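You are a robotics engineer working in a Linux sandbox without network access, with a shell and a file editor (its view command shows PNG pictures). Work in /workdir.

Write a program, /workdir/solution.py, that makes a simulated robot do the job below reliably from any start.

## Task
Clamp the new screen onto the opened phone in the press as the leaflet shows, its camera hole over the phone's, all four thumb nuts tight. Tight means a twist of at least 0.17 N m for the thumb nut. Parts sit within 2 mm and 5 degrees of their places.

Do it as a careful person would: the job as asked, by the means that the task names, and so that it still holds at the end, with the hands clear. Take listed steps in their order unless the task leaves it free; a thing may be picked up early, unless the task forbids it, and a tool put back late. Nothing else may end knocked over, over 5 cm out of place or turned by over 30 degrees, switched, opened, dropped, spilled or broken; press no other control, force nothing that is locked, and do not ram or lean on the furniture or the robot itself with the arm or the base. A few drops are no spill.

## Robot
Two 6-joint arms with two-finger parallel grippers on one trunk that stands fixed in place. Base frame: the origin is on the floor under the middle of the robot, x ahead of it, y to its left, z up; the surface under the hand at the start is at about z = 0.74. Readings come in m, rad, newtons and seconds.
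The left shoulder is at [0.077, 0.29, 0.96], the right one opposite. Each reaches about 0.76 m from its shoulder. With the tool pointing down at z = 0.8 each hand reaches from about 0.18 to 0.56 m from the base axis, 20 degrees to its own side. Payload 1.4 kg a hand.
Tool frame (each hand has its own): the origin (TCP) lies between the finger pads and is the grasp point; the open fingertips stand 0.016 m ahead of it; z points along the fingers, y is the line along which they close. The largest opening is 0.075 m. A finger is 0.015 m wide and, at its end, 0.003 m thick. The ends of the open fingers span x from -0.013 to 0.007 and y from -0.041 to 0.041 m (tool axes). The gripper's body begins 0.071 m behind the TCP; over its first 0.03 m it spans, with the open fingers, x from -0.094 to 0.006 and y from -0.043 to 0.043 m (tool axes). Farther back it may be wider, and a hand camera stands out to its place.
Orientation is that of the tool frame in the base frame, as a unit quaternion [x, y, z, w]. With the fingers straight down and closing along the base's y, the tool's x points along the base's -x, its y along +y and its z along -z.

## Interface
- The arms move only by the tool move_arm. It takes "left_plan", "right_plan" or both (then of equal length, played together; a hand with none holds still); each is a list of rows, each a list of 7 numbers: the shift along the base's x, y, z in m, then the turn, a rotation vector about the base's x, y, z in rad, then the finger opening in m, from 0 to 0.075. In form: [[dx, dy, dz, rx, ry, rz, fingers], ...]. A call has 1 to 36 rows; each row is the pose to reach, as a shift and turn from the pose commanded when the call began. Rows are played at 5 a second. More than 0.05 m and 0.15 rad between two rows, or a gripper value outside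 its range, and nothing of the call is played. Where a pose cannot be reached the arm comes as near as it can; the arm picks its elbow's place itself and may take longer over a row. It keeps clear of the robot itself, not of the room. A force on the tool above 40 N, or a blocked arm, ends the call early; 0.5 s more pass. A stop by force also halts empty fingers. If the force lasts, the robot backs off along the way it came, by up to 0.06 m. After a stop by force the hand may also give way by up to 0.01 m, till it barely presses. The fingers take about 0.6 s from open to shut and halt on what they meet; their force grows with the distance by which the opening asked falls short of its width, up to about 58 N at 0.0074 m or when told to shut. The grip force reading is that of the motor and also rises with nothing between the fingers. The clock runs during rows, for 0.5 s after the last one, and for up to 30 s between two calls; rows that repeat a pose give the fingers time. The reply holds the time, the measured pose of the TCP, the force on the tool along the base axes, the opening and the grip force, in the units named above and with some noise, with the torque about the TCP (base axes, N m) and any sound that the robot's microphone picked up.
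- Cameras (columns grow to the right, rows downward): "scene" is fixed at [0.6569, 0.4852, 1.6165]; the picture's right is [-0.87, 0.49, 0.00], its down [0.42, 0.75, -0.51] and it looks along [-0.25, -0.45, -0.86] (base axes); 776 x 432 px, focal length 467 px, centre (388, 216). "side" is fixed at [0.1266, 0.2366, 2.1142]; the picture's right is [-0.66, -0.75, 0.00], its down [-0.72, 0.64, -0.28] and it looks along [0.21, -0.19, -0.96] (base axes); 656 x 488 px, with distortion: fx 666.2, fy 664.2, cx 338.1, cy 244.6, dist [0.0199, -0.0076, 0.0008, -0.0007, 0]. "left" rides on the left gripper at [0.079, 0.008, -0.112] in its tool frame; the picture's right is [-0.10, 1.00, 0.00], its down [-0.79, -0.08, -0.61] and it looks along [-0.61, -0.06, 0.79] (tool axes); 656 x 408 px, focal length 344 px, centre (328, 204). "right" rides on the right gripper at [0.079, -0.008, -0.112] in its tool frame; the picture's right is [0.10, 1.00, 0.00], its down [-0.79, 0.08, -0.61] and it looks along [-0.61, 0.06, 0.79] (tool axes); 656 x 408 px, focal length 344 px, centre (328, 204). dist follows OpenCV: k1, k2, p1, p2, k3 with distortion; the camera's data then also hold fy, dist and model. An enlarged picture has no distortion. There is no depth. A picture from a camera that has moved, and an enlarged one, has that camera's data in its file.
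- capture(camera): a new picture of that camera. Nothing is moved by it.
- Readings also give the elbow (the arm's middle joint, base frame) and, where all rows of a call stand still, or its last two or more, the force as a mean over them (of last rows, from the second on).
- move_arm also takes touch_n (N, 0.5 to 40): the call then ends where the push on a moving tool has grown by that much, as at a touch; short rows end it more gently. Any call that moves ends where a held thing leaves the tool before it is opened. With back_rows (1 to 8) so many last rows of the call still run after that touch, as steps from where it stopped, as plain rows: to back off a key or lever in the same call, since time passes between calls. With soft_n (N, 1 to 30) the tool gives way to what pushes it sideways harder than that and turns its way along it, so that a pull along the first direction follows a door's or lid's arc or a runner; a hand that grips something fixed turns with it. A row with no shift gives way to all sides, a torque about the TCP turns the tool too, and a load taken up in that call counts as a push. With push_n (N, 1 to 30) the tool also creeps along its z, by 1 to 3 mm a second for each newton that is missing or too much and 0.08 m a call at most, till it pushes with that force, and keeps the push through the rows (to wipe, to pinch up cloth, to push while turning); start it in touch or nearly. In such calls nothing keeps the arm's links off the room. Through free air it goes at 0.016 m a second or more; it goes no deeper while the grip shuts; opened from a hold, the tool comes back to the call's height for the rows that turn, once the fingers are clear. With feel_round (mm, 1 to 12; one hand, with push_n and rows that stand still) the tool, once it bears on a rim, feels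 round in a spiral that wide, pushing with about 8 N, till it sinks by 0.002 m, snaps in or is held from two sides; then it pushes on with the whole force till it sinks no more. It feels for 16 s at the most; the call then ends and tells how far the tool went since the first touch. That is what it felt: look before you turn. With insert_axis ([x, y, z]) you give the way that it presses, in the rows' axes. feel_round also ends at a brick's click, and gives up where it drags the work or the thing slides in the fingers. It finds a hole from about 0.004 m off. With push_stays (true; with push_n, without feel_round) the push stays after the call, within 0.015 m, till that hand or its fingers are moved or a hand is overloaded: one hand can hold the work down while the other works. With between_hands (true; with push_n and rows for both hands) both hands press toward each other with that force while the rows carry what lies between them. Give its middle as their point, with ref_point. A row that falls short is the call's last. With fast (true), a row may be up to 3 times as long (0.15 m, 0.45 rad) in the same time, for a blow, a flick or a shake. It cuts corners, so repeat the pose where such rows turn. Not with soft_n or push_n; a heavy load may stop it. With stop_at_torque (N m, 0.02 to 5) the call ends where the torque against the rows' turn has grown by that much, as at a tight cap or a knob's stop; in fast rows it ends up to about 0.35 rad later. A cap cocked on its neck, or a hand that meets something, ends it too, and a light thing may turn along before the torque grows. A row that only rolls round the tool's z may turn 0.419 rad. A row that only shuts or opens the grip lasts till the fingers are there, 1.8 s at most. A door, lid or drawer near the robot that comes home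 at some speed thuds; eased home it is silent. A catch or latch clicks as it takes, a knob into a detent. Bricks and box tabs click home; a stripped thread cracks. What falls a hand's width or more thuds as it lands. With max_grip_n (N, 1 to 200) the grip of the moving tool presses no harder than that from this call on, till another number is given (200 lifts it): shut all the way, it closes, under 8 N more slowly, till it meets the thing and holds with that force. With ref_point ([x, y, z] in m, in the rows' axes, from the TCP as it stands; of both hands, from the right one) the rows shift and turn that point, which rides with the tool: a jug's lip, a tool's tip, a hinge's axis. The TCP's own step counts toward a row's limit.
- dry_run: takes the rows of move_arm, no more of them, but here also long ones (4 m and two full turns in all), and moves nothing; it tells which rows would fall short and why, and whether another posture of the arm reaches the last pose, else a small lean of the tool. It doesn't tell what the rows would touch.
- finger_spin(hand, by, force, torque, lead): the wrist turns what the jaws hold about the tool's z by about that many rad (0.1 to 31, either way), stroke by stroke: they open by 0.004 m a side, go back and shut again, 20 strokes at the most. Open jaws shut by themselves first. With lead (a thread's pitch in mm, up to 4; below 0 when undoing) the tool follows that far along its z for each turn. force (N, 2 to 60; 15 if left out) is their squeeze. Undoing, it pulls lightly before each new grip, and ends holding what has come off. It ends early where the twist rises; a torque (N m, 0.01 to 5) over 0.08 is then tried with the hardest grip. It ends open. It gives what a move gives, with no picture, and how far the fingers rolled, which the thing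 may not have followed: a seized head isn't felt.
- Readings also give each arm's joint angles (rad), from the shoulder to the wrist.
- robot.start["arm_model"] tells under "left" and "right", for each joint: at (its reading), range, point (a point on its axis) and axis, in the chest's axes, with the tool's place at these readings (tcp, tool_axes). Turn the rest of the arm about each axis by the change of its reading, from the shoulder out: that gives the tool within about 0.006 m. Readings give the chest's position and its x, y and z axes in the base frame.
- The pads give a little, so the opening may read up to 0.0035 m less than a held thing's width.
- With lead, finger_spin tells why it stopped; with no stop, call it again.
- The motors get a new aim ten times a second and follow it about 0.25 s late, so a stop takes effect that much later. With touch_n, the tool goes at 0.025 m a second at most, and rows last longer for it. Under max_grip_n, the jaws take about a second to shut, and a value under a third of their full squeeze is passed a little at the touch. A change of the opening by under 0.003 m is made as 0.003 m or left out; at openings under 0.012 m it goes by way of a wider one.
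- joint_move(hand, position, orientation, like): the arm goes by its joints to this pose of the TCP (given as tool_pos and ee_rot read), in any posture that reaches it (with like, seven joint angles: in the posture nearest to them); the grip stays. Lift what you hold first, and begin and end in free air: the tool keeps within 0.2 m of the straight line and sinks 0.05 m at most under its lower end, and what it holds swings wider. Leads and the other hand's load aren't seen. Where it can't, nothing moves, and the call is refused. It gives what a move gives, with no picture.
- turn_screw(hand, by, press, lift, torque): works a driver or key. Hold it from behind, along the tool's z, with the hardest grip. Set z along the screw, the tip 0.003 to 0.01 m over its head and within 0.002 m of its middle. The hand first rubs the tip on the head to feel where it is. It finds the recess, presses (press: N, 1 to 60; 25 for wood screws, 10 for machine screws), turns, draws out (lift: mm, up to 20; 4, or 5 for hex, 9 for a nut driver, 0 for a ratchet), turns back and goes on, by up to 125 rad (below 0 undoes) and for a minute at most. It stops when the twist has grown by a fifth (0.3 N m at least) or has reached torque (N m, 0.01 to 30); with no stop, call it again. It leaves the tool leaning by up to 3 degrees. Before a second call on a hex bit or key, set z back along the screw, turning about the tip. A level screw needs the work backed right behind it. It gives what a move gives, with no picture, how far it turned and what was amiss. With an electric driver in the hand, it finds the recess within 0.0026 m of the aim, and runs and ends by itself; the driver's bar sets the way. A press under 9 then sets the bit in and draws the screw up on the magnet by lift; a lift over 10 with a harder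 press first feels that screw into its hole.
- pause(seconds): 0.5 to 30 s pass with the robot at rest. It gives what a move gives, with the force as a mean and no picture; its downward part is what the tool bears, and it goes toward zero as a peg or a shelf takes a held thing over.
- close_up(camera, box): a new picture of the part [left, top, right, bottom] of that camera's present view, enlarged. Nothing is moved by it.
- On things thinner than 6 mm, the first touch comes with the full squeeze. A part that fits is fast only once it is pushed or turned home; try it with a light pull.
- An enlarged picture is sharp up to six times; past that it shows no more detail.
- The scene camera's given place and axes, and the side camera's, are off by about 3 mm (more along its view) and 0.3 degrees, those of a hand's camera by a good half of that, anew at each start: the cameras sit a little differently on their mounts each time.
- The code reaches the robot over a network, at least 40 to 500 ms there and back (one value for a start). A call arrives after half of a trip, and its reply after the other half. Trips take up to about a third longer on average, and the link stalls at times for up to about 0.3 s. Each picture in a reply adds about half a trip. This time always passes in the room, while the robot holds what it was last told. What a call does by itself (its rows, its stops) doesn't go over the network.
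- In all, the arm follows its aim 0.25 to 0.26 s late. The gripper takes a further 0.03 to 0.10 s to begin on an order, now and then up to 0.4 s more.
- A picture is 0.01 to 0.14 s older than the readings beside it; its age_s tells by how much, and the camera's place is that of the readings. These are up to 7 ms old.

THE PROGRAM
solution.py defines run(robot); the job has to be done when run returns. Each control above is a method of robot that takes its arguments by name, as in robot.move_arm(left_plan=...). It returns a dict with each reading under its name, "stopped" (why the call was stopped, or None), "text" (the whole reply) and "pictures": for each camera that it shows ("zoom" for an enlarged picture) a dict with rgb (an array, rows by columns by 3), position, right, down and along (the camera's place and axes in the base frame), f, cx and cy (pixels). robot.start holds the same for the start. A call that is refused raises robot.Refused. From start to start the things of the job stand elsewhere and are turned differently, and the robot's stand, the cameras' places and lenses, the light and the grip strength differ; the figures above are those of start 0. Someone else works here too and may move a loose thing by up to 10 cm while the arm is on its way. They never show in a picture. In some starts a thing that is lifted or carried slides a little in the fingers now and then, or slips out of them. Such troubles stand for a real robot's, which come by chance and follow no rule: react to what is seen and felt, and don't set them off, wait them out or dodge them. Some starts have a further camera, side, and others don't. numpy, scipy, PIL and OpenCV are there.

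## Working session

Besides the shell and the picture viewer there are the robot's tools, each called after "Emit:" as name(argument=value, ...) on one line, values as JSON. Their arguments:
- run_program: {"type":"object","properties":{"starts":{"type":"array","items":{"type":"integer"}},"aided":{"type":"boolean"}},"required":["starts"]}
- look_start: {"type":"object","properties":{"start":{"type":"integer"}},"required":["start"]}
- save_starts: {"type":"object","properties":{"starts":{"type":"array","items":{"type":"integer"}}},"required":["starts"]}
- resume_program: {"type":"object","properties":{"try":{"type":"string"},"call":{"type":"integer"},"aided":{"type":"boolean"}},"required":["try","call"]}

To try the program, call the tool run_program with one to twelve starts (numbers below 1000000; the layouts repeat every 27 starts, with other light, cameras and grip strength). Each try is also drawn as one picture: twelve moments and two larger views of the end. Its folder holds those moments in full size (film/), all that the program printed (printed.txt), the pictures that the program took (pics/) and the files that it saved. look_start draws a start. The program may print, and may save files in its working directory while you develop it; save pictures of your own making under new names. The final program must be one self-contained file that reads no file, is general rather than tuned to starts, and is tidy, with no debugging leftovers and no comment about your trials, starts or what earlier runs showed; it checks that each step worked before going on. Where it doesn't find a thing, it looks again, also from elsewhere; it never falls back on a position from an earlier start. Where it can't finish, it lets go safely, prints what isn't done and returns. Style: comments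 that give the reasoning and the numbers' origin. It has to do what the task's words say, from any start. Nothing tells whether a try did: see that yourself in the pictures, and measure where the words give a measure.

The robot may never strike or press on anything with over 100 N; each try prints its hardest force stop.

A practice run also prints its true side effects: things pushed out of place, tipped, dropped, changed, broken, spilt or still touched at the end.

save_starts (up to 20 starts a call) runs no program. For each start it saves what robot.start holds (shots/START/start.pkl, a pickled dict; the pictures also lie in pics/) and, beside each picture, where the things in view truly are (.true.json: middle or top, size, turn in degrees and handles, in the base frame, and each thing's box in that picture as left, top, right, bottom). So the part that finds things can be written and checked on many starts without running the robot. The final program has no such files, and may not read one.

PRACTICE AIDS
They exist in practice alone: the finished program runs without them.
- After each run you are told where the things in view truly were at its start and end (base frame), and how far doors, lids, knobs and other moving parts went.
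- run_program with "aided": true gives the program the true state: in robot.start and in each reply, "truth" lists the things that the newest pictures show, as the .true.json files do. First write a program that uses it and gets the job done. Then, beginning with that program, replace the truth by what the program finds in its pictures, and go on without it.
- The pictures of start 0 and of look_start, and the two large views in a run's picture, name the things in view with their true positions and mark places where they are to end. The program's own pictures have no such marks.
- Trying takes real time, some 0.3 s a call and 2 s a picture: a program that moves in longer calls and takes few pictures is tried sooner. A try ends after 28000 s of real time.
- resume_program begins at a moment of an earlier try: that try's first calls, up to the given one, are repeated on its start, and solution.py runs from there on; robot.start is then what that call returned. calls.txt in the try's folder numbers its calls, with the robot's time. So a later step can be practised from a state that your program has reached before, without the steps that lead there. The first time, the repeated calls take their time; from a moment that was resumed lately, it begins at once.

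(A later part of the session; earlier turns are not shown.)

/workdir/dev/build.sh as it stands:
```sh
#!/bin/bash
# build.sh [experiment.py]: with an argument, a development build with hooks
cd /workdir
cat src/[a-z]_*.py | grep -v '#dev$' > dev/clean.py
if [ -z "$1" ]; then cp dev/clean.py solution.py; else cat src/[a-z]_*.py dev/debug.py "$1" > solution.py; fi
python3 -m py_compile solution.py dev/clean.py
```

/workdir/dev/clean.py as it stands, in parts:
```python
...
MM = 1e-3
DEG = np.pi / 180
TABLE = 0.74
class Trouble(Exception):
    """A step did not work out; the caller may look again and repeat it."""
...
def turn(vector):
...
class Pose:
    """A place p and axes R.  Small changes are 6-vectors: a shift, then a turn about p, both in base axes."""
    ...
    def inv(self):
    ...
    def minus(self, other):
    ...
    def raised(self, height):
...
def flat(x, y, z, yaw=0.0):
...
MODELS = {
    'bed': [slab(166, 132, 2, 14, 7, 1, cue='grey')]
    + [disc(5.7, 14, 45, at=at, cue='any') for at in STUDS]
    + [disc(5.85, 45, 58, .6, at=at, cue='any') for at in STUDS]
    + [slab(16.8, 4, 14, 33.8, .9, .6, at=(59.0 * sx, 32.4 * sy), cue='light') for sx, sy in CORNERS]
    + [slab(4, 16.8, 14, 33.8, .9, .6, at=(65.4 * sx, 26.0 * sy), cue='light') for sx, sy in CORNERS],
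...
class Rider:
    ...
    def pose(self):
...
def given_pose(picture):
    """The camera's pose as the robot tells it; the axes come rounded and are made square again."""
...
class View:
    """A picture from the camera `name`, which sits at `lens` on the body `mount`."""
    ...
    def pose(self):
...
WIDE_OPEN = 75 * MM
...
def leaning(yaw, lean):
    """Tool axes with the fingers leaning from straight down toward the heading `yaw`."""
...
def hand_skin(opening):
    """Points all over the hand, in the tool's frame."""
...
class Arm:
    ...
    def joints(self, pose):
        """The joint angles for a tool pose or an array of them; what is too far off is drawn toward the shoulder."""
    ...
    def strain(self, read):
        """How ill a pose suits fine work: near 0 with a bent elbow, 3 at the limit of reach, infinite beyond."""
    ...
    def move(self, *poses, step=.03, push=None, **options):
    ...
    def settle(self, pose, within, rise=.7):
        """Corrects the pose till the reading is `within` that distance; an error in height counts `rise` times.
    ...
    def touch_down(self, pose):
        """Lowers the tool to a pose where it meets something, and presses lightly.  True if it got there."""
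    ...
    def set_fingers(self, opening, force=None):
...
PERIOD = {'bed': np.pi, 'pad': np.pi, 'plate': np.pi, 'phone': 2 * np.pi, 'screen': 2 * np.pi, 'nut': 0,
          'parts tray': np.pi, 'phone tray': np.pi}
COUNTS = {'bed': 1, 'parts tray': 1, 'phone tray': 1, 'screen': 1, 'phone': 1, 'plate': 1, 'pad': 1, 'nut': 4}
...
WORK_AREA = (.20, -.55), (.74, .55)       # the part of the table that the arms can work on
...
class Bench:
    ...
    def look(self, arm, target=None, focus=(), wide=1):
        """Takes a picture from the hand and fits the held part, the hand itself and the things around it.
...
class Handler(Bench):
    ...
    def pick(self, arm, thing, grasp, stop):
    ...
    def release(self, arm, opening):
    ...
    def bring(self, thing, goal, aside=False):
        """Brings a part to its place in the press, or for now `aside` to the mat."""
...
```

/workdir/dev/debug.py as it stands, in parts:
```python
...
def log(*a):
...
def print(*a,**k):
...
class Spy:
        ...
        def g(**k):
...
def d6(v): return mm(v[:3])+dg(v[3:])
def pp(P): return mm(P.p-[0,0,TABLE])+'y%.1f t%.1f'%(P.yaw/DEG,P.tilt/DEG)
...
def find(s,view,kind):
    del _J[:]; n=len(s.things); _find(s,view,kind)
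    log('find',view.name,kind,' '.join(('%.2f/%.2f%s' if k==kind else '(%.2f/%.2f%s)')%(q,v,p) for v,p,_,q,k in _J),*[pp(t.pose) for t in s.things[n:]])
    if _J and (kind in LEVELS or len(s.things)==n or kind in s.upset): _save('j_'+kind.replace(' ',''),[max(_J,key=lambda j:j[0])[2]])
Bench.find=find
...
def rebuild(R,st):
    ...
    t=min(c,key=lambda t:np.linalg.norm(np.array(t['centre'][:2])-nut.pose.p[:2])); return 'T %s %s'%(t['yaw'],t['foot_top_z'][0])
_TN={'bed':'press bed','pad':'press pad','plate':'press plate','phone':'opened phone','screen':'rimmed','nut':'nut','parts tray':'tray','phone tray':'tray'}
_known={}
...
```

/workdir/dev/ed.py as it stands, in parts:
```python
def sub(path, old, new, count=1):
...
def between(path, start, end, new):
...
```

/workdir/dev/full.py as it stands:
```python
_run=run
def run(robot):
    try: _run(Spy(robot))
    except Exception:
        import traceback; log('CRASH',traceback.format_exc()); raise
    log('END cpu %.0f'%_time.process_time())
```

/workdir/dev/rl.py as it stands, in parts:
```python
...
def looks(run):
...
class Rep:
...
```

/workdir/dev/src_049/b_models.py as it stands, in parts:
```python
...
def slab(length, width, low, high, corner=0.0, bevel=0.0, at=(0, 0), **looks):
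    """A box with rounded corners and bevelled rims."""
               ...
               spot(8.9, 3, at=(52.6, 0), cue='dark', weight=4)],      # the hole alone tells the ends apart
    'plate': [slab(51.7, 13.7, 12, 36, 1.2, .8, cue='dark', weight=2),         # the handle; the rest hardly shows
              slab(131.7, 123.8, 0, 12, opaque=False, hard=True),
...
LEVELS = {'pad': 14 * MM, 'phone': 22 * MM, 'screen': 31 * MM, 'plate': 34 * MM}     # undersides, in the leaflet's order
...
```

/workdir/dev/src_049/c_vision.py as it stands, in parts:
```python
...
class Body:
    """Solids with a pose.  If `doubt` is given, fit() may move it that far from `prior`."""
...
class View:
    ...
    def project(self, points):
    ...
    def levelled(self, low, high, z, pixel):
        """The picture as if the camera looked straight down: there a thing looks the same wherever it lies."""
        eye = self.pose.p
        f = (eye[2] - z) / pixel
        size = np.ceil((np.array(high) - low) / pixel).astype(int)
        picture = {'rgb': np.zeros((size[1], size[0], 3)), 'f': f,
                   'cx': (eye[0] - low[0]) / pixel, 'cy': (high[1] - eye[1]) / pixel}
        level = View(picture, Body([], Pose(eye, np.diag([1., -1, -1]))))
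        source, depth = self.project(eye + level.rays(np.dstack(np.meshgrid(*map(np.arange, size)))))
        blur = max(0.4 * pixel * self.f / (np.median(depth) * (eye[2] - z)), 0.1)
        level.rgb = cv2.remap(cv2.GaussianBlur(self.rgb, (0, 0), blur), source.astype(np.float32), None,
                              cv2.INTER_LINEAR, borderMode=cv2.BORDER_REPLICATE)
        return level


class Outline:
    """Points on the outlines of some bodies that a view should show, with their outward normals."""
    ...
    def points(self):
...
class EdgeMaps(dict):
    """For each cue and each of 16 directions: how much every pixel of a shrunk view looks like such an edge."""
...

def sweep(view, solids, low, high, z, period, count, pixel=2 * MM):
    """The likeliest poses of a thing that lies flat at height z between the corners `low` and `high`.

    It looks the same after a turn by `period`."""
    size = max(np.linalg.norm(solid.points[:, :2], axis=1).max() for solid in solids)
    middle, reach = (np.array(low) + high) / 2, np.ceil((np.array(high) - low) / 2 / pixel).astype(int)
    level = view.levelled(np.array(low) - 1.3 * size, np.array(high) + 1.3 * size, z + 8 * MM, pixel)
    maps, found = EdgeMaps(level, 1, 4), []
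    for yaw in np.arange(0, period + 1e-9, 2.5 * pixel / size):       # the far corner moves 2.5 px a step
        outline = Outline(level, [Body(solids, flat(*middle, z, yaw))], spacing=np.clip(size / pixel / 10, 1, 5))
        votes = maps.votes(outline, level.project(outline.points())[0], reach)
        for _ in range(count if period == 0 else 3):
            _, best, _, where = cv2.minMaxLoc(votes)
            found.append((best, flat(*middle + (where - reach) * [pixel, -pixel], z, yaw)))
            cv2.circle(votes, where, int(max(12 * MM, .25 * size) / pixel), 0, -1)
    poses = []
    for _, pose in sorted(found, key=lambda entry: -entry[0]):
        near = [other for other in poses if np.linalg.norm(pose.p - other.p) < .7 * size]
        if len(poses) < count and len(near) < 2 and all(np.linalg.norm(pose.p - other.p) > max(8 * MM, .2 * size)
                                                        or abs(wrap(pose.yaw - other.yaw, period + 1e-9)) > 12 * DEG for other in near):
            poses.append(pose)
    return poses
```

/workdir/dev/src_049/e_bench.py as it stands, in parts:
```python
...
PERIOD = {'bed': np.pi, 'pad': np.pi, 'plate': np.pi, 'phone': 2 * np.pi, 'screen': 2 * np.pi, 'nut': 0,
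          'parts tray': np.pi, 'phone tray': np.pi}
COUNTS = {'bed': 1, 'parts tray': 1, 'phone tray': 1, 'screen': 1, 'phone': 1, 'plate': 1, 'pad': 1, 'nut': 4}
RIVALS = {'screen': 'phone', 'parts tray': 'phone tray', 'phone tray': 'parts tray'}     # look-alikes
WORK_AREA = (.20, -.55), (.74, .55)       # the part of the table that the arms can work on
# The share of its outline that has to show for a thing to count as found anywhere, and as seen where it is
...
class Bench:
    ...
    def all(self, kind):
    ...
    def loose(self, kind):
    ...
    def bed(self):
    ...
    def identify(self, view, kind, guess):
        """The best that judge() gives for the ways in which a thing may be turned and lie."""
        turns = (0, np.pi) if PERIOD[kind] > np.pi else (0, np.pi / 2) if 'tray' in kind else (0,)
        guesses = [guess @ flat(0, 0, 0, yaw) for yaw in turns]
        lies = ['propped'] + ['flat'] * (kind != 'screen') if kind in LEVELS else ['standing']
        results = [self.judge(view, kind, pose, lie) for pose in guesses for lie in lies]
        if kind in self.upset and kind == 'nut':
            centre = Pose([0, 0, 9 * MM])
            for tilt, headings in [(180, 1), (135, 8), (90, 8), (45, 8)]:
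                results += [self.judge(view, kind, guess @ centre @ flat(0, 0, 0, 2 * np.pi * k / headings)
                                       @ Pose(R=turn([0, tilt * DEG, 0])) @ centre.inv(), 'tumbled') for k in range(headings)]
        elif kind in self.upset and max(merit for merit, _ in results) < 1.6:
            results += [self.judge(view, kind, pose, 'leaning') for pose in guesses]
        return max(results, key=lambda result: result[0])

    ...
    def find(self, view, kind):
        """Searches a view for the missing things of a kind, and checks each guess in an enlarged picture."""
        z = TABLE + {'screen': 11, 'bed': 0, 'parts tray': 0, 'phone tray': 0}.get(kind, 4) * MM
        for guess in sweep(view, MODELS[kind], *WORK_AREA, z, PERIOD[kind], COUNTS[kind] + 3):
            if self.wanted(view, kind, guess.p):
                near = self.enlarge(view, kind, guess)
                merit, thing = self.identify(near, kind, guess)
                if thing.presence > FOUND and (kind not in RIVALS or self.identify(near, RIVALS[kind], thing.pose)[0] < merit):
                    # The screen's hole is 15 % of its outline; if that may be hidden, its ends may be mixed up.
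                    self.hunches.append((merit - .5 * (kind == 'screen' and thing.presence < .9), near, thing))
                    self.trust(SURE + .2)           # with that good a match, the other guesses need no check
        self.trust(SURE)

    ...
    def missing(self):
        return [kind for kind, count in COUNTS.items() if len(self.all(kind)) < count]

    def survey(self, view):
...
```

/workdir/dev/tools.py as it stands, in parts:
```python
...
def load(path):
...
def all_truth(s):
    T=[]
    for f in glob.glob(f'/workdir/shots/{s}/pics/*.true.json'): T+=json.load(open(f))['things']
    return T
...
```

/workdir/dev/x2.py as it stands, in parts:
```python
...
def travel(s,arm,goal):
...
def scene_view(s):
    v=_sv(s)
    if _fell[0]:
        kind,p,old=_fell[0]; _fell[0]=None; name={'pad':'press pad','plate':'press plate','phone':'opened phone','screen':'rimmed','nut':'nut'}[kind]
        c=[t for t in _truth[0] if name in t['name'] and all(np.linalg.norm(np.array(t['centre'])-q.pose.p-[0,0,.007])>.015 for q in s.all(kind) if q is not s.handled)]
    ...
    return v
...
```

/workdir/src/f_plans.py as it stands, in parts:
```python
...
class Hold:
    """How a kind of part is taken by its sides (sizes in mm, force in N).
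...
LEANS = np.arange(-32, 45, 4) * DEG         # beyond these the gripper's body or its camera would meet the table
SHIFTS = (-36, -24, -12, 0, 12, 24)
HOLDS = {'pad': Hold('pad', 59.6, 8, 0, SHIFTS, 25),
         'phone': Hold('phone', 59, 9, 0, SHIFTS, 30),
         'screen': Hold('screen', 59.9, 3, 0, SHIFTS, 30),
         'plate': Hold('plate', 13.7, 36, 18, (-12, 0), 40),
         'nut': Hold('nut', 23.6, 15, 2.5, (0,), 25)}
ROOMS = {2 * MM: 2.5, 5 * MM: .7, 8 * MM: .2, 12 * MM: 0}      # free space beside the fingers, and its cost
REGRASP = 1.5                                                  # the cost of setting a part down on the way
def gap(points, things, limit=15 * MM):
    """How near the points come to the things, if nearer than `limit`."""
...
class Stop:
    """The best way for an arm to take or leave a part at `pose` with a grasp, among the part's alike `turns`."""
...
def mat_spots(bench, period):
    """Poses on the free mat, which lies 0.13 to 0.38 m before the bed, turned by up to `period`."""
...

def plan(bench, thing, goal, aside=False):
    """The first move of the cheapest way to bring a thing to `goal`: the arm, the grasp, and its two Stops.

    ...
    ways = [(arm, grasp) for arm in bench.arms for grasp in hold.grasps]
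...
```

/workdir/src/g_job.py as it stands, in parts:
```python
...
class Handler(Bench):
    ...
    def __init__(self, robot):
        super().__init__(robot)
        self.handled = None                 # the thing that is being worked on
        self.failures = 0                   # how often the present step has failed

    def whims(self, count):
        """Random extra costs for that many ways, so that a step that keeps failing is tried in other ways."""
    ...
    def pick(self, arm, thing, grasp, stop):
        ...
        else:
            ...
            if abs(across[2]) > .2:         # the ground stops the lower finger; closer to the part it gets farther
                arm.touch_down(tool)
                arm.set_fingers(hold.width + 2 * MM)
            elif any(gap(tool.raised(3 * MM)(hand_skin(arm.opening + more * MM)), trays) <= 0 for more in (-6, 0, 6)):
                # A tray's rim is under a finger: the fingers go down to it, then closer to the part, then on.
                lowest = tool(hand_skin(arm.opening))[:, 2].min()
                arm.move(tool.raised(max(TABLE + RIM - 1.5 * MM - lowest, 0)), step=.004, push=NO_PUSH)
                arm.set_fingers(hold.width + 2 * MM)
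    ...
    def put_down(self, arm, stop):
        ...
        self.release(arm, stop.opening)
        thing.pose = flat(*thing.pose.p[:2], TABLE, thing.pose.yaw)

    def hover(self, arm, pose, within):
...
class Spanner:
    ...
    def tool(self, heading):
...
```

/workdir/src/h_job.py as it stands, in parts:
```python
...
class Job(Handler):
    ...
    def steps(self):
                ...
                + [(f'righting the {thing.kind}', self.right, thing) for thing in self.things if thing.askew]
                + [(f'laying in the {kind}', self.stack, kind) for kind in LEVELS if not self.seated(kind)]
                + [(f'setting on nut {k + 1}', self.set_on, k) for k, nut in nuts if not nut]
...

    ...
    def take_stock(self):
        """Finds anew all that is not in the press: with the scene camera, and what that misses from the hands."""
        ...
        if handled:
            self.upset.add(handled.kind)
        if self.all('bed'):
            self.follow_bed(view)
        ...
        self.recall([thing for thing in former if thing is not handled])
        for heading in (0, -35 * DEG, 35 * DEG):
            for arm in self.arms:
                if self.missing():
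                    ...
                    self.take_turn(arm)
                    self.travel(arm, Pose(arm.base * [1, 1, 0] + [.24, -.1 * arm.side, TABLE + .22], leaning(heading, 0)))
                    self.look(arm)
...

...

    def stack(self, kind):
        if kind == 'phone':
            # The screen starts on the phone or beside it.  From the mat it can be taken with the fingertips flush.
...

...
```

View /workdir/dev/m.png

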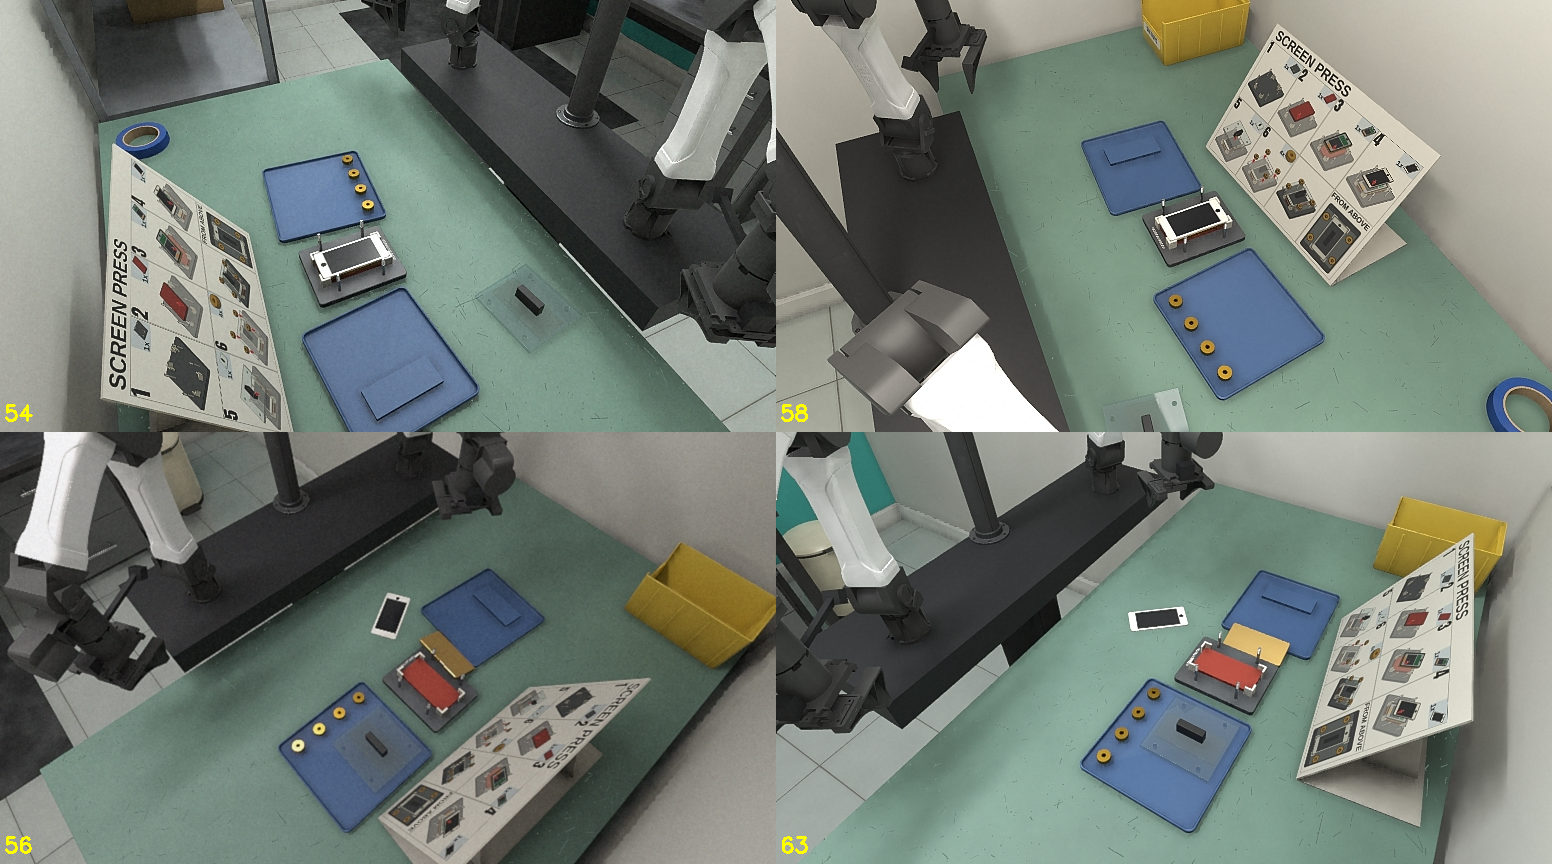

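```bash
cd /workdir; python3 - <<'E'
exec(open('/workdir/dev/ed.py').read())
between('c_vision.py','def sweep(view','    poses = []\n    for _, pose in sorted(found','''def sweep(view, solids, low, high, z, period, count, pixel=2 * MM):
    """The likeliest poses of a thing that lies flat at height z between the corners `low` and `high`.

    It looks the same after a turn by `period`.  A tall thing's outline changes from place to place, so it is
    drawn anew for each of several tiles, one to each 15 mm of its height."""
    size = max(np.linalg.norm(solid.points[:, :2], axis=1).max() for solid in solids)
    tiles = np.ceil(max(solid.high[2] for solid in solids) / (16 * MM) / np.array([2, 1])).astype(int)
    tile = (high - low) / tiles
    reach = np.ceil(tile / 2 / pixel).astype(int)
    level = view.levelled(low - 1.3 * size, high + 1.3 * size, z + 8 * MM, pixel)
    maps, found = EdgeMaps(level, 1, 4), []
    for middle in low + tile * (np.array(list(np.ndindex(*tiles))) + .5):
        for yaw in np.arange(0, period + 1e-9, 2.5 * pixel / size):       # the far corner moves 2.5 px a step
            outline = Outline(level, [Body(solids, flat(*middle, z, yaw))], spacing=np.clip(size / pixel / 10, 1, 5))
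            votes = maps.votes(outline, level.project(outline.points())[0], reach)
            for _ in range(count if period == 0 else 3):
                _, best, _, where = cv2.minMaxLoc(votes)
                found.append((best, flat(*middle + (where - reach) * [pixel, -pixel], z, yaw)))
                cv2.circle(votes, where, int(max(12 * MM, .25 * size) / pixel), 0, -1)
''')
sub('c_vision.py','one to each 15 mm','one to each 16 mm')
sub('c_vision.py','np.ceil((np.array(high) - low) / pixel)','np.ceil((high - low) / pixel)')
sub('e_bench.py','WORK_AREA = (.20, -.55), (.74, .55)       #','WORK_AREA = np.array([(.20, -.55), (.74, .55)])        #')
E
cat dev/sv.py; cat dev/rl.py; cat dev/par.sh
```

```text
# offline replay of the scene surveys of recorded runs
exec(open('/workdir/dev/rl.py').read())
import sys,os
def episodes(run):
    calls=[(int(l.split()[0]),l.split()[-1]) for l in open(run+'/calls.txt') if l.split()[0].isdigit()]
    files=sorted((f for f in glob.glob(run+'/pics/*.png') if '/000_' not in f),key=lambda f:int(f.split('/')[-1].split('_')[0]))
    shots=[c for c,n in calls if n in('capture','close_up')]; F=dict(zip(shots,files[len(files)-len(shots):])); out=[]
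    for c in shots:
        if F[c].endswith('_scene.png'):
            z=[]; k=c+1
            while k in F and F[k].endswith('_zoom.png'): z.append(F[k]); k+=1
            out.append((c,F[c],z))
    return out
class Stub:
    def __init__(s,run,scene,zooms):
        s.start=pickle.load(open(run+'/state_start.pkl','rb')); s.scene=load(scene); s.zooms=[load(z) for z in zooms]; s.fake=0
    def capture(s,camera): return {'pictures':{'scene':s.scene}}
    def close_up(s,camera,box):
        best=(0,None); S=s.scene
        for z in s.zooms:
            k=z['f']/S['f']; l,t=S['cx']-z['cx']/k,S['cy']-z['cy']/k; b=[l,t,l+z['rgb'].shape[1]/k,t+z['rgb'].shape[0]/k]
            i=max(0,min(b[2],box[2])-max(b[0],box[0]))*max(0,min(b[3],box[3])-max(b[1],box[1]))
            u=(b[2]-b[0])*(b[3]-b[1])+(box[2]-box[0])*(box[3]-box[1])-i
            if i/u>best[0]: best=(i/u,z)
        if best[0]>.5: return {'pictures':{'zoom':best[1]}}
        s.fake+=1; h,w=S['rgb'].shape[:2]; k=w/(box[2]-box[0])
        M=np.array([[k,0,(.5-box[0])*k-.5],[0,k,(.5-box[1])*k-.5]])
        return {'pictures':{'zoom':dict(S,rgb=cv2.warpAffine(np.ascontiguousarray(S['rgb']),M,(w,h),flags=cv2.INTER_CUBIC),f=S['f']*k,cx=(S['cx']-box[0])*k,cy=(S['cy']-box[1])*k)}}
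def bench_at(run,ep):
    c,scene,zooms=ep; R=Stub(run,scene,zooms)
    st=[s for s in looks(run) if s['call']<c]
    if not st: return Job(R)
    B=rebuild(R,st[-1]); B.things=[t for t in B.things if t.seat]
    for t in B.things: t.pose=t.seat
    for a in B.arms: a.load=None
    return B
if __name__=='__main__':
  for run in sorted(sum([glob.glob('/workdir/runs/%s*'%a) for a in sys.argv[2:]],[]))[int(sys.argv[1])::2]:
    for ep in episodes(run)[:3]:
        B=bench_at(run,ep); view=B.scene_view(); out=[]; J=[]; j0=B.judge
        def judge(*a): r=j0(*a); J.append(r); return r
        B.judge=judge
        for kind in B.missing():
            del J[:]; n=len(B.things); B.find(view,kind); new=B.things[n:]
            own=[j for j in J if j[1].kind==kind]
            got=[j for j in own if any(np.linalg.norm(j[1].pose.p[:2]-t.pose.p[:2])<.001 and (kind=='bed' or j[1] is t) for t in new)]
            rest=[j for j in own if all(np.linalg.norm(j[1].pose.p[:2]-t.pose.p[:2])>.02 for t in new)]
            s=('!!' if kind in B.missing() else '')+kind[:3]+(' %.2f/%.2f'%min((j[1].presence,j[0]) for j in got) if got else '')
            if rest: s+=' (%.2f/%.2f)'%max((j[1].presence,j[0]) for j in rest)
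            if kind in('screen','phone') and new: s+='@%.0f,%.0f,%.0f'%(*(new[0].pose.p[:2]*1000),new[0].pose.yaw/DEG)
            out.append(s)
        print(run[-11:].strip('/'),ep[0],' '.join(out),flush=True)
# offline replay of recorded looks
exec(open('/workdir/dev/lib.py').read())
_d=open('/workdir/dev/debug.py').read(); import pickle as _pk
exec(_d[_d.index('def rebuild'):_d.index('def restore')]); exec(_d[_d.index('def mm('):_d.index('_judge=')])
def looks(run):
    out=[]
    with open(run+'/looks.pkl','rb') as f:
        while True:
            try: out.append(pickle.load(f))
            except EOFError: return out
_starts={}
class Rep:
    def __init__(s,run,st):
        if run not in _starts: _starts[run]=pickle.load(open(run+'/state_start.pkl','rb'))
        s.start,s.run,s.st=_starts[run],run,st
    def pause(s,**k): return s.st['pause']
    def capture(s,camera): return {'pictures':{camera:pic(s.run,s.st['call'])}}
    def close_up(s,camera,box): return {'pictures':{'zoom':pic(s.run,s.st['call'])}}
FITS=[]; _fit0=fit
def fit(view,bodies,hiding=(),widths=(6,3,1.5),spacing=4.0):
    o=_fit0(view,bodies,hiding,widths,spacing)
    if spacing<=4: FITS.append(o)
    return o
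def setup(run,st):
    B=rebuild(Rep(run,st),st); a,t,f,w=st['look']
    return B,B.arms[a],(None if t is None else B.things[t]),[B.things[i] for i in f],w
def replay(run,st):
    B,arm,t,f,w=setup(run,st); del FITS[:]
    return B,arm,t,B.look(arm,t,f,w)
#!/bin/bash
cd /workdir; f=$1; shift; python3 $f 0 "$@" > dev/o0.txt 2>&1 & python3 $f 1 "$@" > dev/o1.txt 2>&1; wait; sort dev/o0.txt dev/o1.txt
```

```bash
cd /workdir; dev/build.sh dev/full.py; cat dev/lib.py | head -30; cat > dev/t60.py <<'E'
exec(open('/workdir/dev/rl.py').read())
import sys,time,json
# sweep guesses against the truth on saved starts and on run 050_54's last picture
if sys.argv[1]=='0':
    f=sorted(glob.glob('/workdir/runs/050_start54/pics/*scene*.png'))[-1]; p=load(f); v=View(p,Body([],given_pose(p)))
    print([pp(g) for g in sweep(v,MODELS['plate'],*WORK_AREA,TABLE+.004,np.pi,4)])
for s in list(range(57,139))[int(sys.argv[1])::6]:
    fs=glob.glob('/workdir/shots/%d/pics/000_scene.png'%s)
    if not fs: continue
    p=load(fs[0]); v=View(p,Body([],given_pose(p))); T=json.load(open(fs[0].replace('.png','.true.json'))); T=T if isinstance(T,list) else T['things']
    out=[]; t0=time.time()
    for kind,name,z in (('bed','press bed',0),('plate','press plate',4),('nut','nut',4)):
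        G=sweep(v,MODELS[kind],*WORK_AREA,TABLE+z*MM,PERIOD[kind],COUNTS[kind]+3)
        for t in T:
            if name in t['name']:
                d=[np.linalg.norm(g.p[:2]-t['centre'][:2]) for g in G]; k=[i for i in range(len(G)) if d[i]<.022]
                out.append('%s#%s'%(kind[0],k[0] if k else 'MISS'))
    print(s,*out,'%.1fs'%(time.time()-t0),flush=True)
E
dev/par.sh dev/t60.py
```

```text
import glob as _g
for _f in sorted(_g.glob('/workdir/src/[a-z]_*.py'))+['/workdir/dev/tools.py']: exec(compile(open(_f).read(),_f,'exec'))
100 b#0 p#0 n#3 n#2 n#1 n#0 2.4s
111 b#0 p#0 n#0 n#1 n#2 n#3 2.4s
112 b#0 p#0 n#1 n#0 n#2 n#3 2.5s
117 b#0 p#0 n#0 n#2 n#1 n#3 2.3s
118 b#0 p#0 n#0 n#1 n#2 n#3 2.4s
123 b#0 p#0 n#1 n#2 n#0 n#3 2.7s
124 b#0 p#0 n#1 n#2 n#3 n#0 2.3s
135 b#0 p#0 n#1 n#0 n#3 n#2 2.5s
136 b#0 p#0 n#0 n#2 n#1 n#3 2.5s
57 b#0 p#0 n#0 n#1 n#2 n#3 2.3s
63 b#0 p#0 n#0 n#2 n#1 n#3 2.3s
64 b#0 p#0 n#0 n#3 n#2 n#1 2.4s
69 b#0 p#0 n#1 n#0 n#2 n#3 2.3s
70 b#0 p#0 n#1 n#0 n#2 n#3 2.4s
81 b#0 p#0 n#1 n#0 n#3 n#2 2.3s
82 b#0 p#0 n#0 n#1 n#3 n#2 2.3s
87 b#0 p#0 n#1 n#0 n#2 n#3 2.1s
88 b#0 p#0 n#3 n#1 n#0 n#2 2.4s
93 b#0 p#0 n#0 n#1 n#2 n#3 2.3s
94 b#0 p#0 n#2 n#0 n#1 n#3 2.3s
99 b#0 p#0 n#1 n#2 n#0 n#3 2.3s
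['(269.0 300.7 4.0)y98.3 t0.0', '(525.0 98.0 4.0)y0.0 t0.0', '(543.0 446.7 4.0)y60.2 t0.0', '(719.0 40.0 4.0)y110.9 t0.0']
```

```bash
cd /workdir; python3 - <<'E'
exec(open('/workdir/dev/ed.py').read())
sub('g_job.py','''        thing.pose = flat(*thing.pose.p[:2], TABLE, thing.pose.yaw)
''','''        self.handled = None
        if thing.pose.tilt < 45 * DEG:
            thing.pose = flat(*thing.pose.p[:2], TABLE, thing.pose.yaw)
''')
sub('g_job.py','''            arm.touch_down(tool)
        arm.set_fingers(0, hold.force)
''','''            arm.touch_down(tool)
            if arm.pose.p[2] < tool.p[2] - 2.5 * MM and not askew:      # nothing was under the fingertips to stop them
                arm.move(tool, step=.004)
                arm.settle(tool, 1.2 * MM, rise=1)
        arm.set_fingers(0, hold.force)
''')
sub('h_job.py','''        for heading in (0, -35 * DEG, 35 * DEG):
''','''        for heading, lean in np.array([(0, 0), (0, -25), (-35, 0), (35, 0)]) * DEG:
''')
sub('h_job.py','leaning(heading, 0)))','leaning(heading, lean)))')
E
dev/build.sh dev/full.py; cat > dev/t61.py <<'E'
exec(open('/workdir/dev/rl.py').read())
run='/workdir/runs/050_start56'; st=looks(run)[-1]; B=rebuild(Rep(run,st),st)
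for arm in B.arms:
    for h,l in [(0, 0), (0, -25), (-35, 0), (35, 0)]:
        P=Pose(arm.base * [1, 1, 0] + [.24, -.1 * arm.side, TABLE + .22], leaning(h*DEG, l*DEG)); print(arm.hand,h,l,arm.strain(P),arm.joints(P).round(2))
E
python3 dev/t61.py; python3 - <<'E'
import cv2,glob,numpy as np
T=[]
for s in (56,63):
    f=sorted(glob.glob('/workdir/runs/050_start%d/v*look.jpg'%s),key=lambda x:int(x.split('/v')[-1].split('_')[0]))
    for k in (-1,-2): T.append(cv2.resize(cv2.imread(f[k]),(656,408)))
cv2.imwrite('/workdir/dev/m.png',np.vstack([np.hstack(T[:2]),np.hstack(T[2:])]))
E
```

```text
left 0 0 0.08073584006002217 [-0.34  0.11  1.79  1.24 -0.    0.34]
left 0 -25 inf [-0.28  0.49  1.45  1.62 -0.12  0.25]
left -35 0 0.0819628340063 [-0.43  0.12  1.78  1.24 -0.   -0.18]
left 35 0 0.07392918333041185 [-0.26  0.06  1.85  1.24 -0.    0.88]
right 0 0 0.08073584006002217 [ 0.34  0.11  1.79  1.24 -0.   -0.34]
right 0 -25 inf [ 0.28  0.49  1.45  1.62  0.12 -0.25]
right -35 0 0.07392918333041185 [ 0.26  0.06  1.85  1.24 -0.   -0.88]
right 35 0 0.0819628340063 [ 0.43  0.12  1.78  1.24 -0.    0.18]
```

View /workdir/dev/m.png

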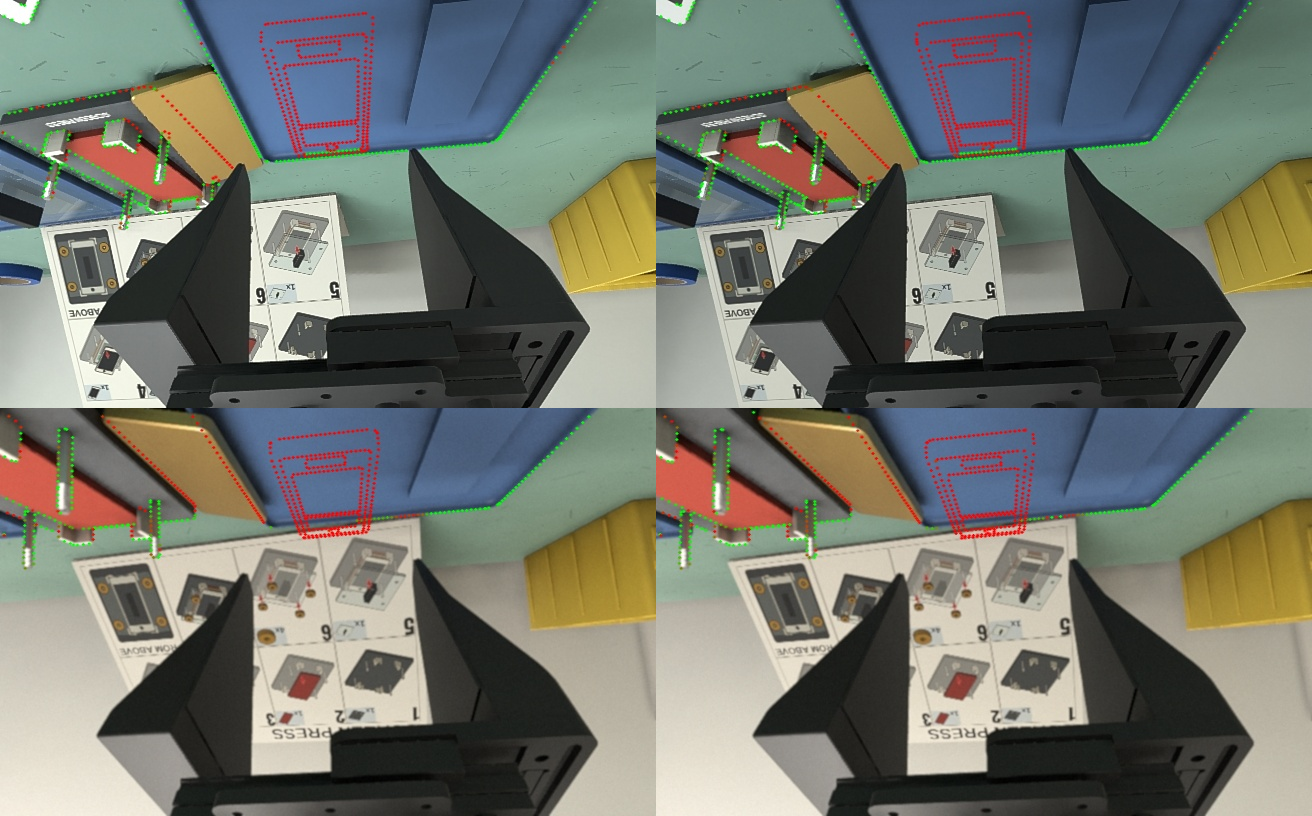

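```bash
cd /workdir; python3 - <<'E'
exec(open('/workdir/dev/ed.py').read())
sub('h_job.py','''        for heading, lean in np.array([(0, 0), (0, -25), (-35, 0), (35, 0)]) * DEG:
''','''        for ahead, heading, lean in [(.24, 0, 0), (.18, 0, -10 * DEG), (.24, -35 * DEG, 0), (.24, 35 * DEG, 0)]:
''')
sub('h_job.py','[.24, -.1 * arm.side, TABLE + .22]','[ahead, -.1 * arm.side, TABLE + .22]')
sub('b_models.py','''    'plate': [slab(51.7''','''    'upturned phone': [slab(125.6, 59, 0, 9, 4.5, .7, cue='gold')],
    'upturned screen': [slab(125.9, 59.9, 0, 3, 5, .4, cue='white')],
    'plate': [slab(51.7''')
sub('e_bench.py',"""          'parts tray': np.pi, 'phone tray': np.pi}""","""          'parts tray': np.pi, 'phone tray': np.pi, 'upturned phone': np.pi, 'upturned screen': np.pi}""")
sub('e_bench.py',"""RIVALS = {'screen': 'phone', 'parts tray': 'phone tray', 'phone tray': 'parts tray'}     # look-alikes""","""BACKS = {'phone': 'upturned phone', 'screen': 'upturned screen'}       # what they become by falling on their faces
RIVALS = {'screen': 'phone', 'parts tray': 'phone tray', 'phone tray': 'parts tray',       # look-alikes
          'upturned phone': 'phone', 'upturned screen': 'screen'}""")
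sub('e_bench.py',"""if kind in LEVELS else ['standing']""","""if kind in HOLDS and kind != 'nut' else ['standing']""")
sub('e_bench.py',"COUNTS[kind] + 3","COUNTS.get(kind, 1) + 3")
sub('e_bench.py',"""        return [kind for kind, count in COUNTS.items() if len(self.all(kind)) < count]
""","""        kinds = [kind for kind, count in COUNTS.items() if len(self.all(kind) + self.all(BACKS.get(kind))) < count]
        return kinds + [BACKS[kind] for kind in kinds if BACKS.get(kind) in self.upset]
""")
sub('h_job.py',"""            self.upset.add(handled.kind)
""","""            self.upset |= {handled.kind, BACKS.get(handled.kind, handled.kind)}
""")
sub('f_plans.py',"""         'nut': Hold('nut', 23.6, 15, 2.5, (0,), 25)}
""","""         'nut': Hold('nut', 23.6, 15, 2.5, (0,), 25),
         'upturned phone': Hold('upturned phone', 59, 9, 0, SHIFTS, 30),
         'upturned screen': Hold('upturned screen', 59.9, 3, 0, SHIFTS, 30)}
""")
sub('f_plans.py','''def plan(bench, thing, goal, aside=False):
''','''END_GRIP, PAST_UPRIGHT = 48 * MM, 110 * DEG       # for turning a part over: how far from its middle it is held, and its tilt


def toppling(spot, hold, grasp):
    """Poses of the tool that lay a part on its other face at `spot`.

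    At first it stands on its free end, past upright.  As it is lowered it pivots between the fingertips."""
    grip, lean = Pose([END_GRIP, 0, hold.height / 2]), np.arctan2(grasp.R[0, 2], -grasp.R[2, 2])
    foot, tools = spot @ Pose([63 * MM, 0, 0]), []
    for share in np.linspace(0, 1, 8):
        part = foot @ Pose(R=turn([0, -PAST_UPRIGHT - share * (np.pi - PAST_UPRIGHT), 0])) @ Pose([63 * MM, 0, -hold.height])
        tools.append(part @ grip @ Pose(R=turn([0, share * (lean + 150 * DEG), 0])) @ grip.inv() @ grasp)
    return tools


def plan_turning(bench, thing):
    """The arm, grasp, first Stop and spot on the mat for turning a part over; the fingers first lean far back."""
    hold, others = HOLDS[thing.kind], [other for other in bench.things if other is not thing]
    spots, points, ways = mat_spots(bench, 2 * np.pi), hand_skin(WIDE_OPEN), []
    spots = [spot for spot in spots if gap(spot(hold.skin), others, .03) > .025]
    for arm in bench.arms:
        for grasp in (grasp_pose(lean, END_GRIP, 0) for lean in LEANS[:3]):
            start, tools = Stop(arm, hold, grasp, thing.pose, others), toppling(Pose(), hold, grasp)
            p, R = np.array([tool.p for tool in tools]), np.array([tool.R for tool in tools])
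            ways += [(start.cost + arm.strain(Pose(spot(p), spot.R @ R)).max() + np.linalg.norm(spot.p - thing.pose.p),
                      arm, grasp, start, spot) for spot in spots]
    for cost, arm, grasp, start, spot in sorted(ways, key=lambda way: way[0]):
        if cost < np.inf and all(gap(tool(points), others) > 10 * MM for tool in toppling(spot, hold, grasp)):
            return arm, grasp, start, spot
    raise Trouble(f'no hand can turn the {thing.kind} over')


def plan(bench, thing, goal, aside=False):
''')
sub('h_job.py','''                + [(f'laying in the {kind}\'''','''                + [(f'turning the {kind} over', self.turn_over, thing) for kind, back in BACKS.items() for thing in self.all(back)]
                + [(f'laying in the {kind}\'''')
sub('h_job.py','''    def stack(self, kind):
''','''    def turn_over(self, thing):
        hold = HOLDS[thing.kind]
        if gap(thing.pose(hold.skin), [other for other in self.things if other is not thing]) < 12 * MM:
            self.bring(thing, self.bed.pose.raised(LEVELS['screen']), aside=True)
        arm, grasp, start, spot = plan_turning(self, thing)
        log('turn', arm.hand, 'tool', pp(start.pose @ grasp), 'c %.1f' % start.cost, '->', pp(spot), [round(float(arm.strain(t)), 1) for t in toppling(spot, hold, grasp)])  #dev
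        self.pick(arm, thing, grasp, start)
        self.travel(arm, toppling(spot, hold, grasp)[0].raised(.02))
        self.look(arm)
        tools = toppling(spot, hold, arm.grip.inv())
        arm.touch_down(tools[0])
        log('  stands', d6(arm.pose.minus(tools[0])), [(t['tilt'], t['foot_top_z']) for t in _truth[0] if t['tilt'] > 5])  #dev
        arm.set_fingers(0, 4)               # loose enough for the mat to turn it
        arm.move(*tools[1:], step=.008, push=np.array([0, 0, -1]))
        log('  lies', d6(arm.pose.minus(tools[-1])))  #dev
        self.release(arm, start.opening)
        self.take_stock()

    def stack(self, kind):
''')
E
cat > dev/flip.py <<'E'
# turns the phone and the screen over on purpose
FLIP=__FLIP__
_steps=Job.steps
def flip(s,kind):
    FLIP.remove(kind); s.turn_over(s.loose(kind))
    log('FLIPPED',[(t['name'],t['centre'],t['yaw'],t['tilt']) for t in _truth[0] if t['tilt']>5])
def steps(s):
    x=[x for x in _steps(s) if x[0].startswith(('sight','right','turning'))]
    return x or [('flip '+k,lambda k:flip(s,k),k) for k in FLIP]
Job.steps=steps
TRIES=3
_TN.update({'upturned phone':'opened phone','upturned screen':'rimmed'})
E
python3 - <<'E'
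s=open('/workdir/dev/debug.py').read()
s=s.replace("'parts tray':'tray','phone tray':'tray'}","'parts tray':'tray','phone tray':'tray','upturned phone':'opened phone','upturned screen':'rimmed'}")
s=s.replace("if _J and (kind in LEVELS or","if _J and (kind in LEVELS or 'upturned' in kind or")
open('/workdir/dev/debug.py','w').write(s)
E
(sed "s/__FLIP__/['screen','phone']/" dev/flip.py; cat dev/full.py) > dev/x2.py; dev/build.sh dev/x2.py
cat > dev/t61.py <<'E'
exec(open('/workdir/dev/rl.py').read())
import time
run='/workdir/runs/050_start56'; st=looks(run)[-1]; B=rebuild(Rep(run,st),st)
for arm in B.arms:
    P=Pose(arm.base * [1, 1, 0] + [.18, -.1 * arm.side, TABLE + .22], leaning(0, -10*DEG)); print(arm.hand,arm.strain(P),arm.joints(P).round(2))
th=B.loose('screen')
for x,y,yaw in [(.31,0,120),(.31,0,0),(.31,0,60),(.31,0,90),(.27,.12,30),(.27,-.18,150),(.35,.06,-20)]:
    th.pose=flat(x,y,TABLE,yaw*DEG); t=time.time()
    try:
        arm,g,s,spot=plan_turning(B,th); T=toppling(spot,HOLDS['screen'],g)
        print(arm.hand,pp(s.pose@g),'%.1f'%s.cost,pp(spot),[round(float(arm.strain(t)),1) for t in T],'low',[round((t(hand_skin(.06))[:,2].min()-TABLE)*1000) for t in T],'%.1fs'%(time.time()-t))
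    except Trouble as e: print(x,y,yaw,e)
print([pp(t) for t in T])
E
python3 dev/t61.py
```

```text
left 0.28967546210538625 [-0.38  0.05  1.9   1.36 -0.06  0.37]
right 0.28967546210538625 [ 0.38  0.05  1.9   1.36  0.06 -0.37]
0.31 0 120 no hand can turn the screen over
0.31 0 0 no hand can turn the screen over
left (336.0 45.1 16.1)y-120.0 t156.0 0.0 (227.9 -120.0 0.0)y-120.0 t0.0 [0.1, 0.0, 0.0, 0.0, 0.0, 0.0, 0.0, 0.0] low [10, 21, 30, 37, 43, 34, 16, -2] 0.5s
left (310.0 53.3 15.9)y-90.0 t148.0 1.8 (267.9 0.0 0.0)y-100.0 t0.0 [0.0, 0.0, 0.0, 0.0, 0.0, 0.0, 0.0, 0.0] low [28, 37, 44, 49, 50, 33, 16, -3] 0.5s
0.27 0.12 30 no hand can turn the screen over
0.27 -0.18 150 no hand can turn the screen over
0.35 0.06 -20 no hand can turn the screen over
['(266.0 -10.9 104.9)y80.0 t102.0', '(269.0 6.3 98.8)y80.0 t108.9', '(271.8 21.8 89.7)y80.0 t115.7', '(274.1 34.9 77.9)y80.0 t122.6', '(275.9 45.3 63.9)y80.0 t129.4', '(277.2 52.6 48.1)y80.0 t136.3', '(277.9 56.7 30.9)y80.0 t143.1', '(278.0 57.3 12.9)y80.0 t150.0']
```

```bash
cd /workdir; ls; wc -l src/*.py; ls dev | head -100; ls runs | tail -20
```

```text
__pycache__
dev
pics
runs
shots
solution.py
src
start0
    88 src/a_geometry.py
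   139 src/b_models.py
   337 src/c_vision.py
   256 src/d_arm.py
   262 src/e_bench.py
   235 src/f_plans.py
   333 src/g_job.py
   173 src/h_job.py
  1823 total
__pycache__
an1.py
an10.py
an11.py
an12.py
an2.py
an3.py
an4.py
an5.py
an6.py
an7.py
an8.pkl
an8.py
an9.py
base.py
build.sh
cal.py
cat2.py
cl1.py
cl_0.pkl
cl_1.pkl
clean.py
debug.py
dims.pkl
drop.py
ed.py
err0.pkl
flip.py
full.py
kin.py
lib.py
m.png
m2.png
mkdrop.sh
mont.py
o0.txt
o1.txt
o2.txt
p1.py
p2.py
p3.py
p4.py
par.sh
plot.py
pres1.py
pres2.py
pres3.py
pres4.py
pres_0.pkl
pres_1.pkl
rl.py
scenes0.png
scenes1.png
scenes2.png
scenes3.png
slips.py
src_037
src_041
src_043
src_049
src_before_job
summ.py
sv.py
sv_after.txt
sv_before.txt
t1.py
t10.py
t2.py
t3.py
t4.py
t5.py
t6.py
t60.py
t61.py
t7.py
t8.py
t9.py
tools.py
tri.py
v.py
vis.py
vv.py
x1.py
x10.py
x2.py
x3.py
x4.py
x5.py
x6.py
x7.py
x8.py
x9.py
048_start71
048_start82
048_start83
048_start91
049_start108
049_start126
049_start37
049_start55
049_start57
049_start60
049_start65
049_start71
049_start73
049_start92
050_start54
050_start56
050_start58
050_start62
050_start63
050_start66
```

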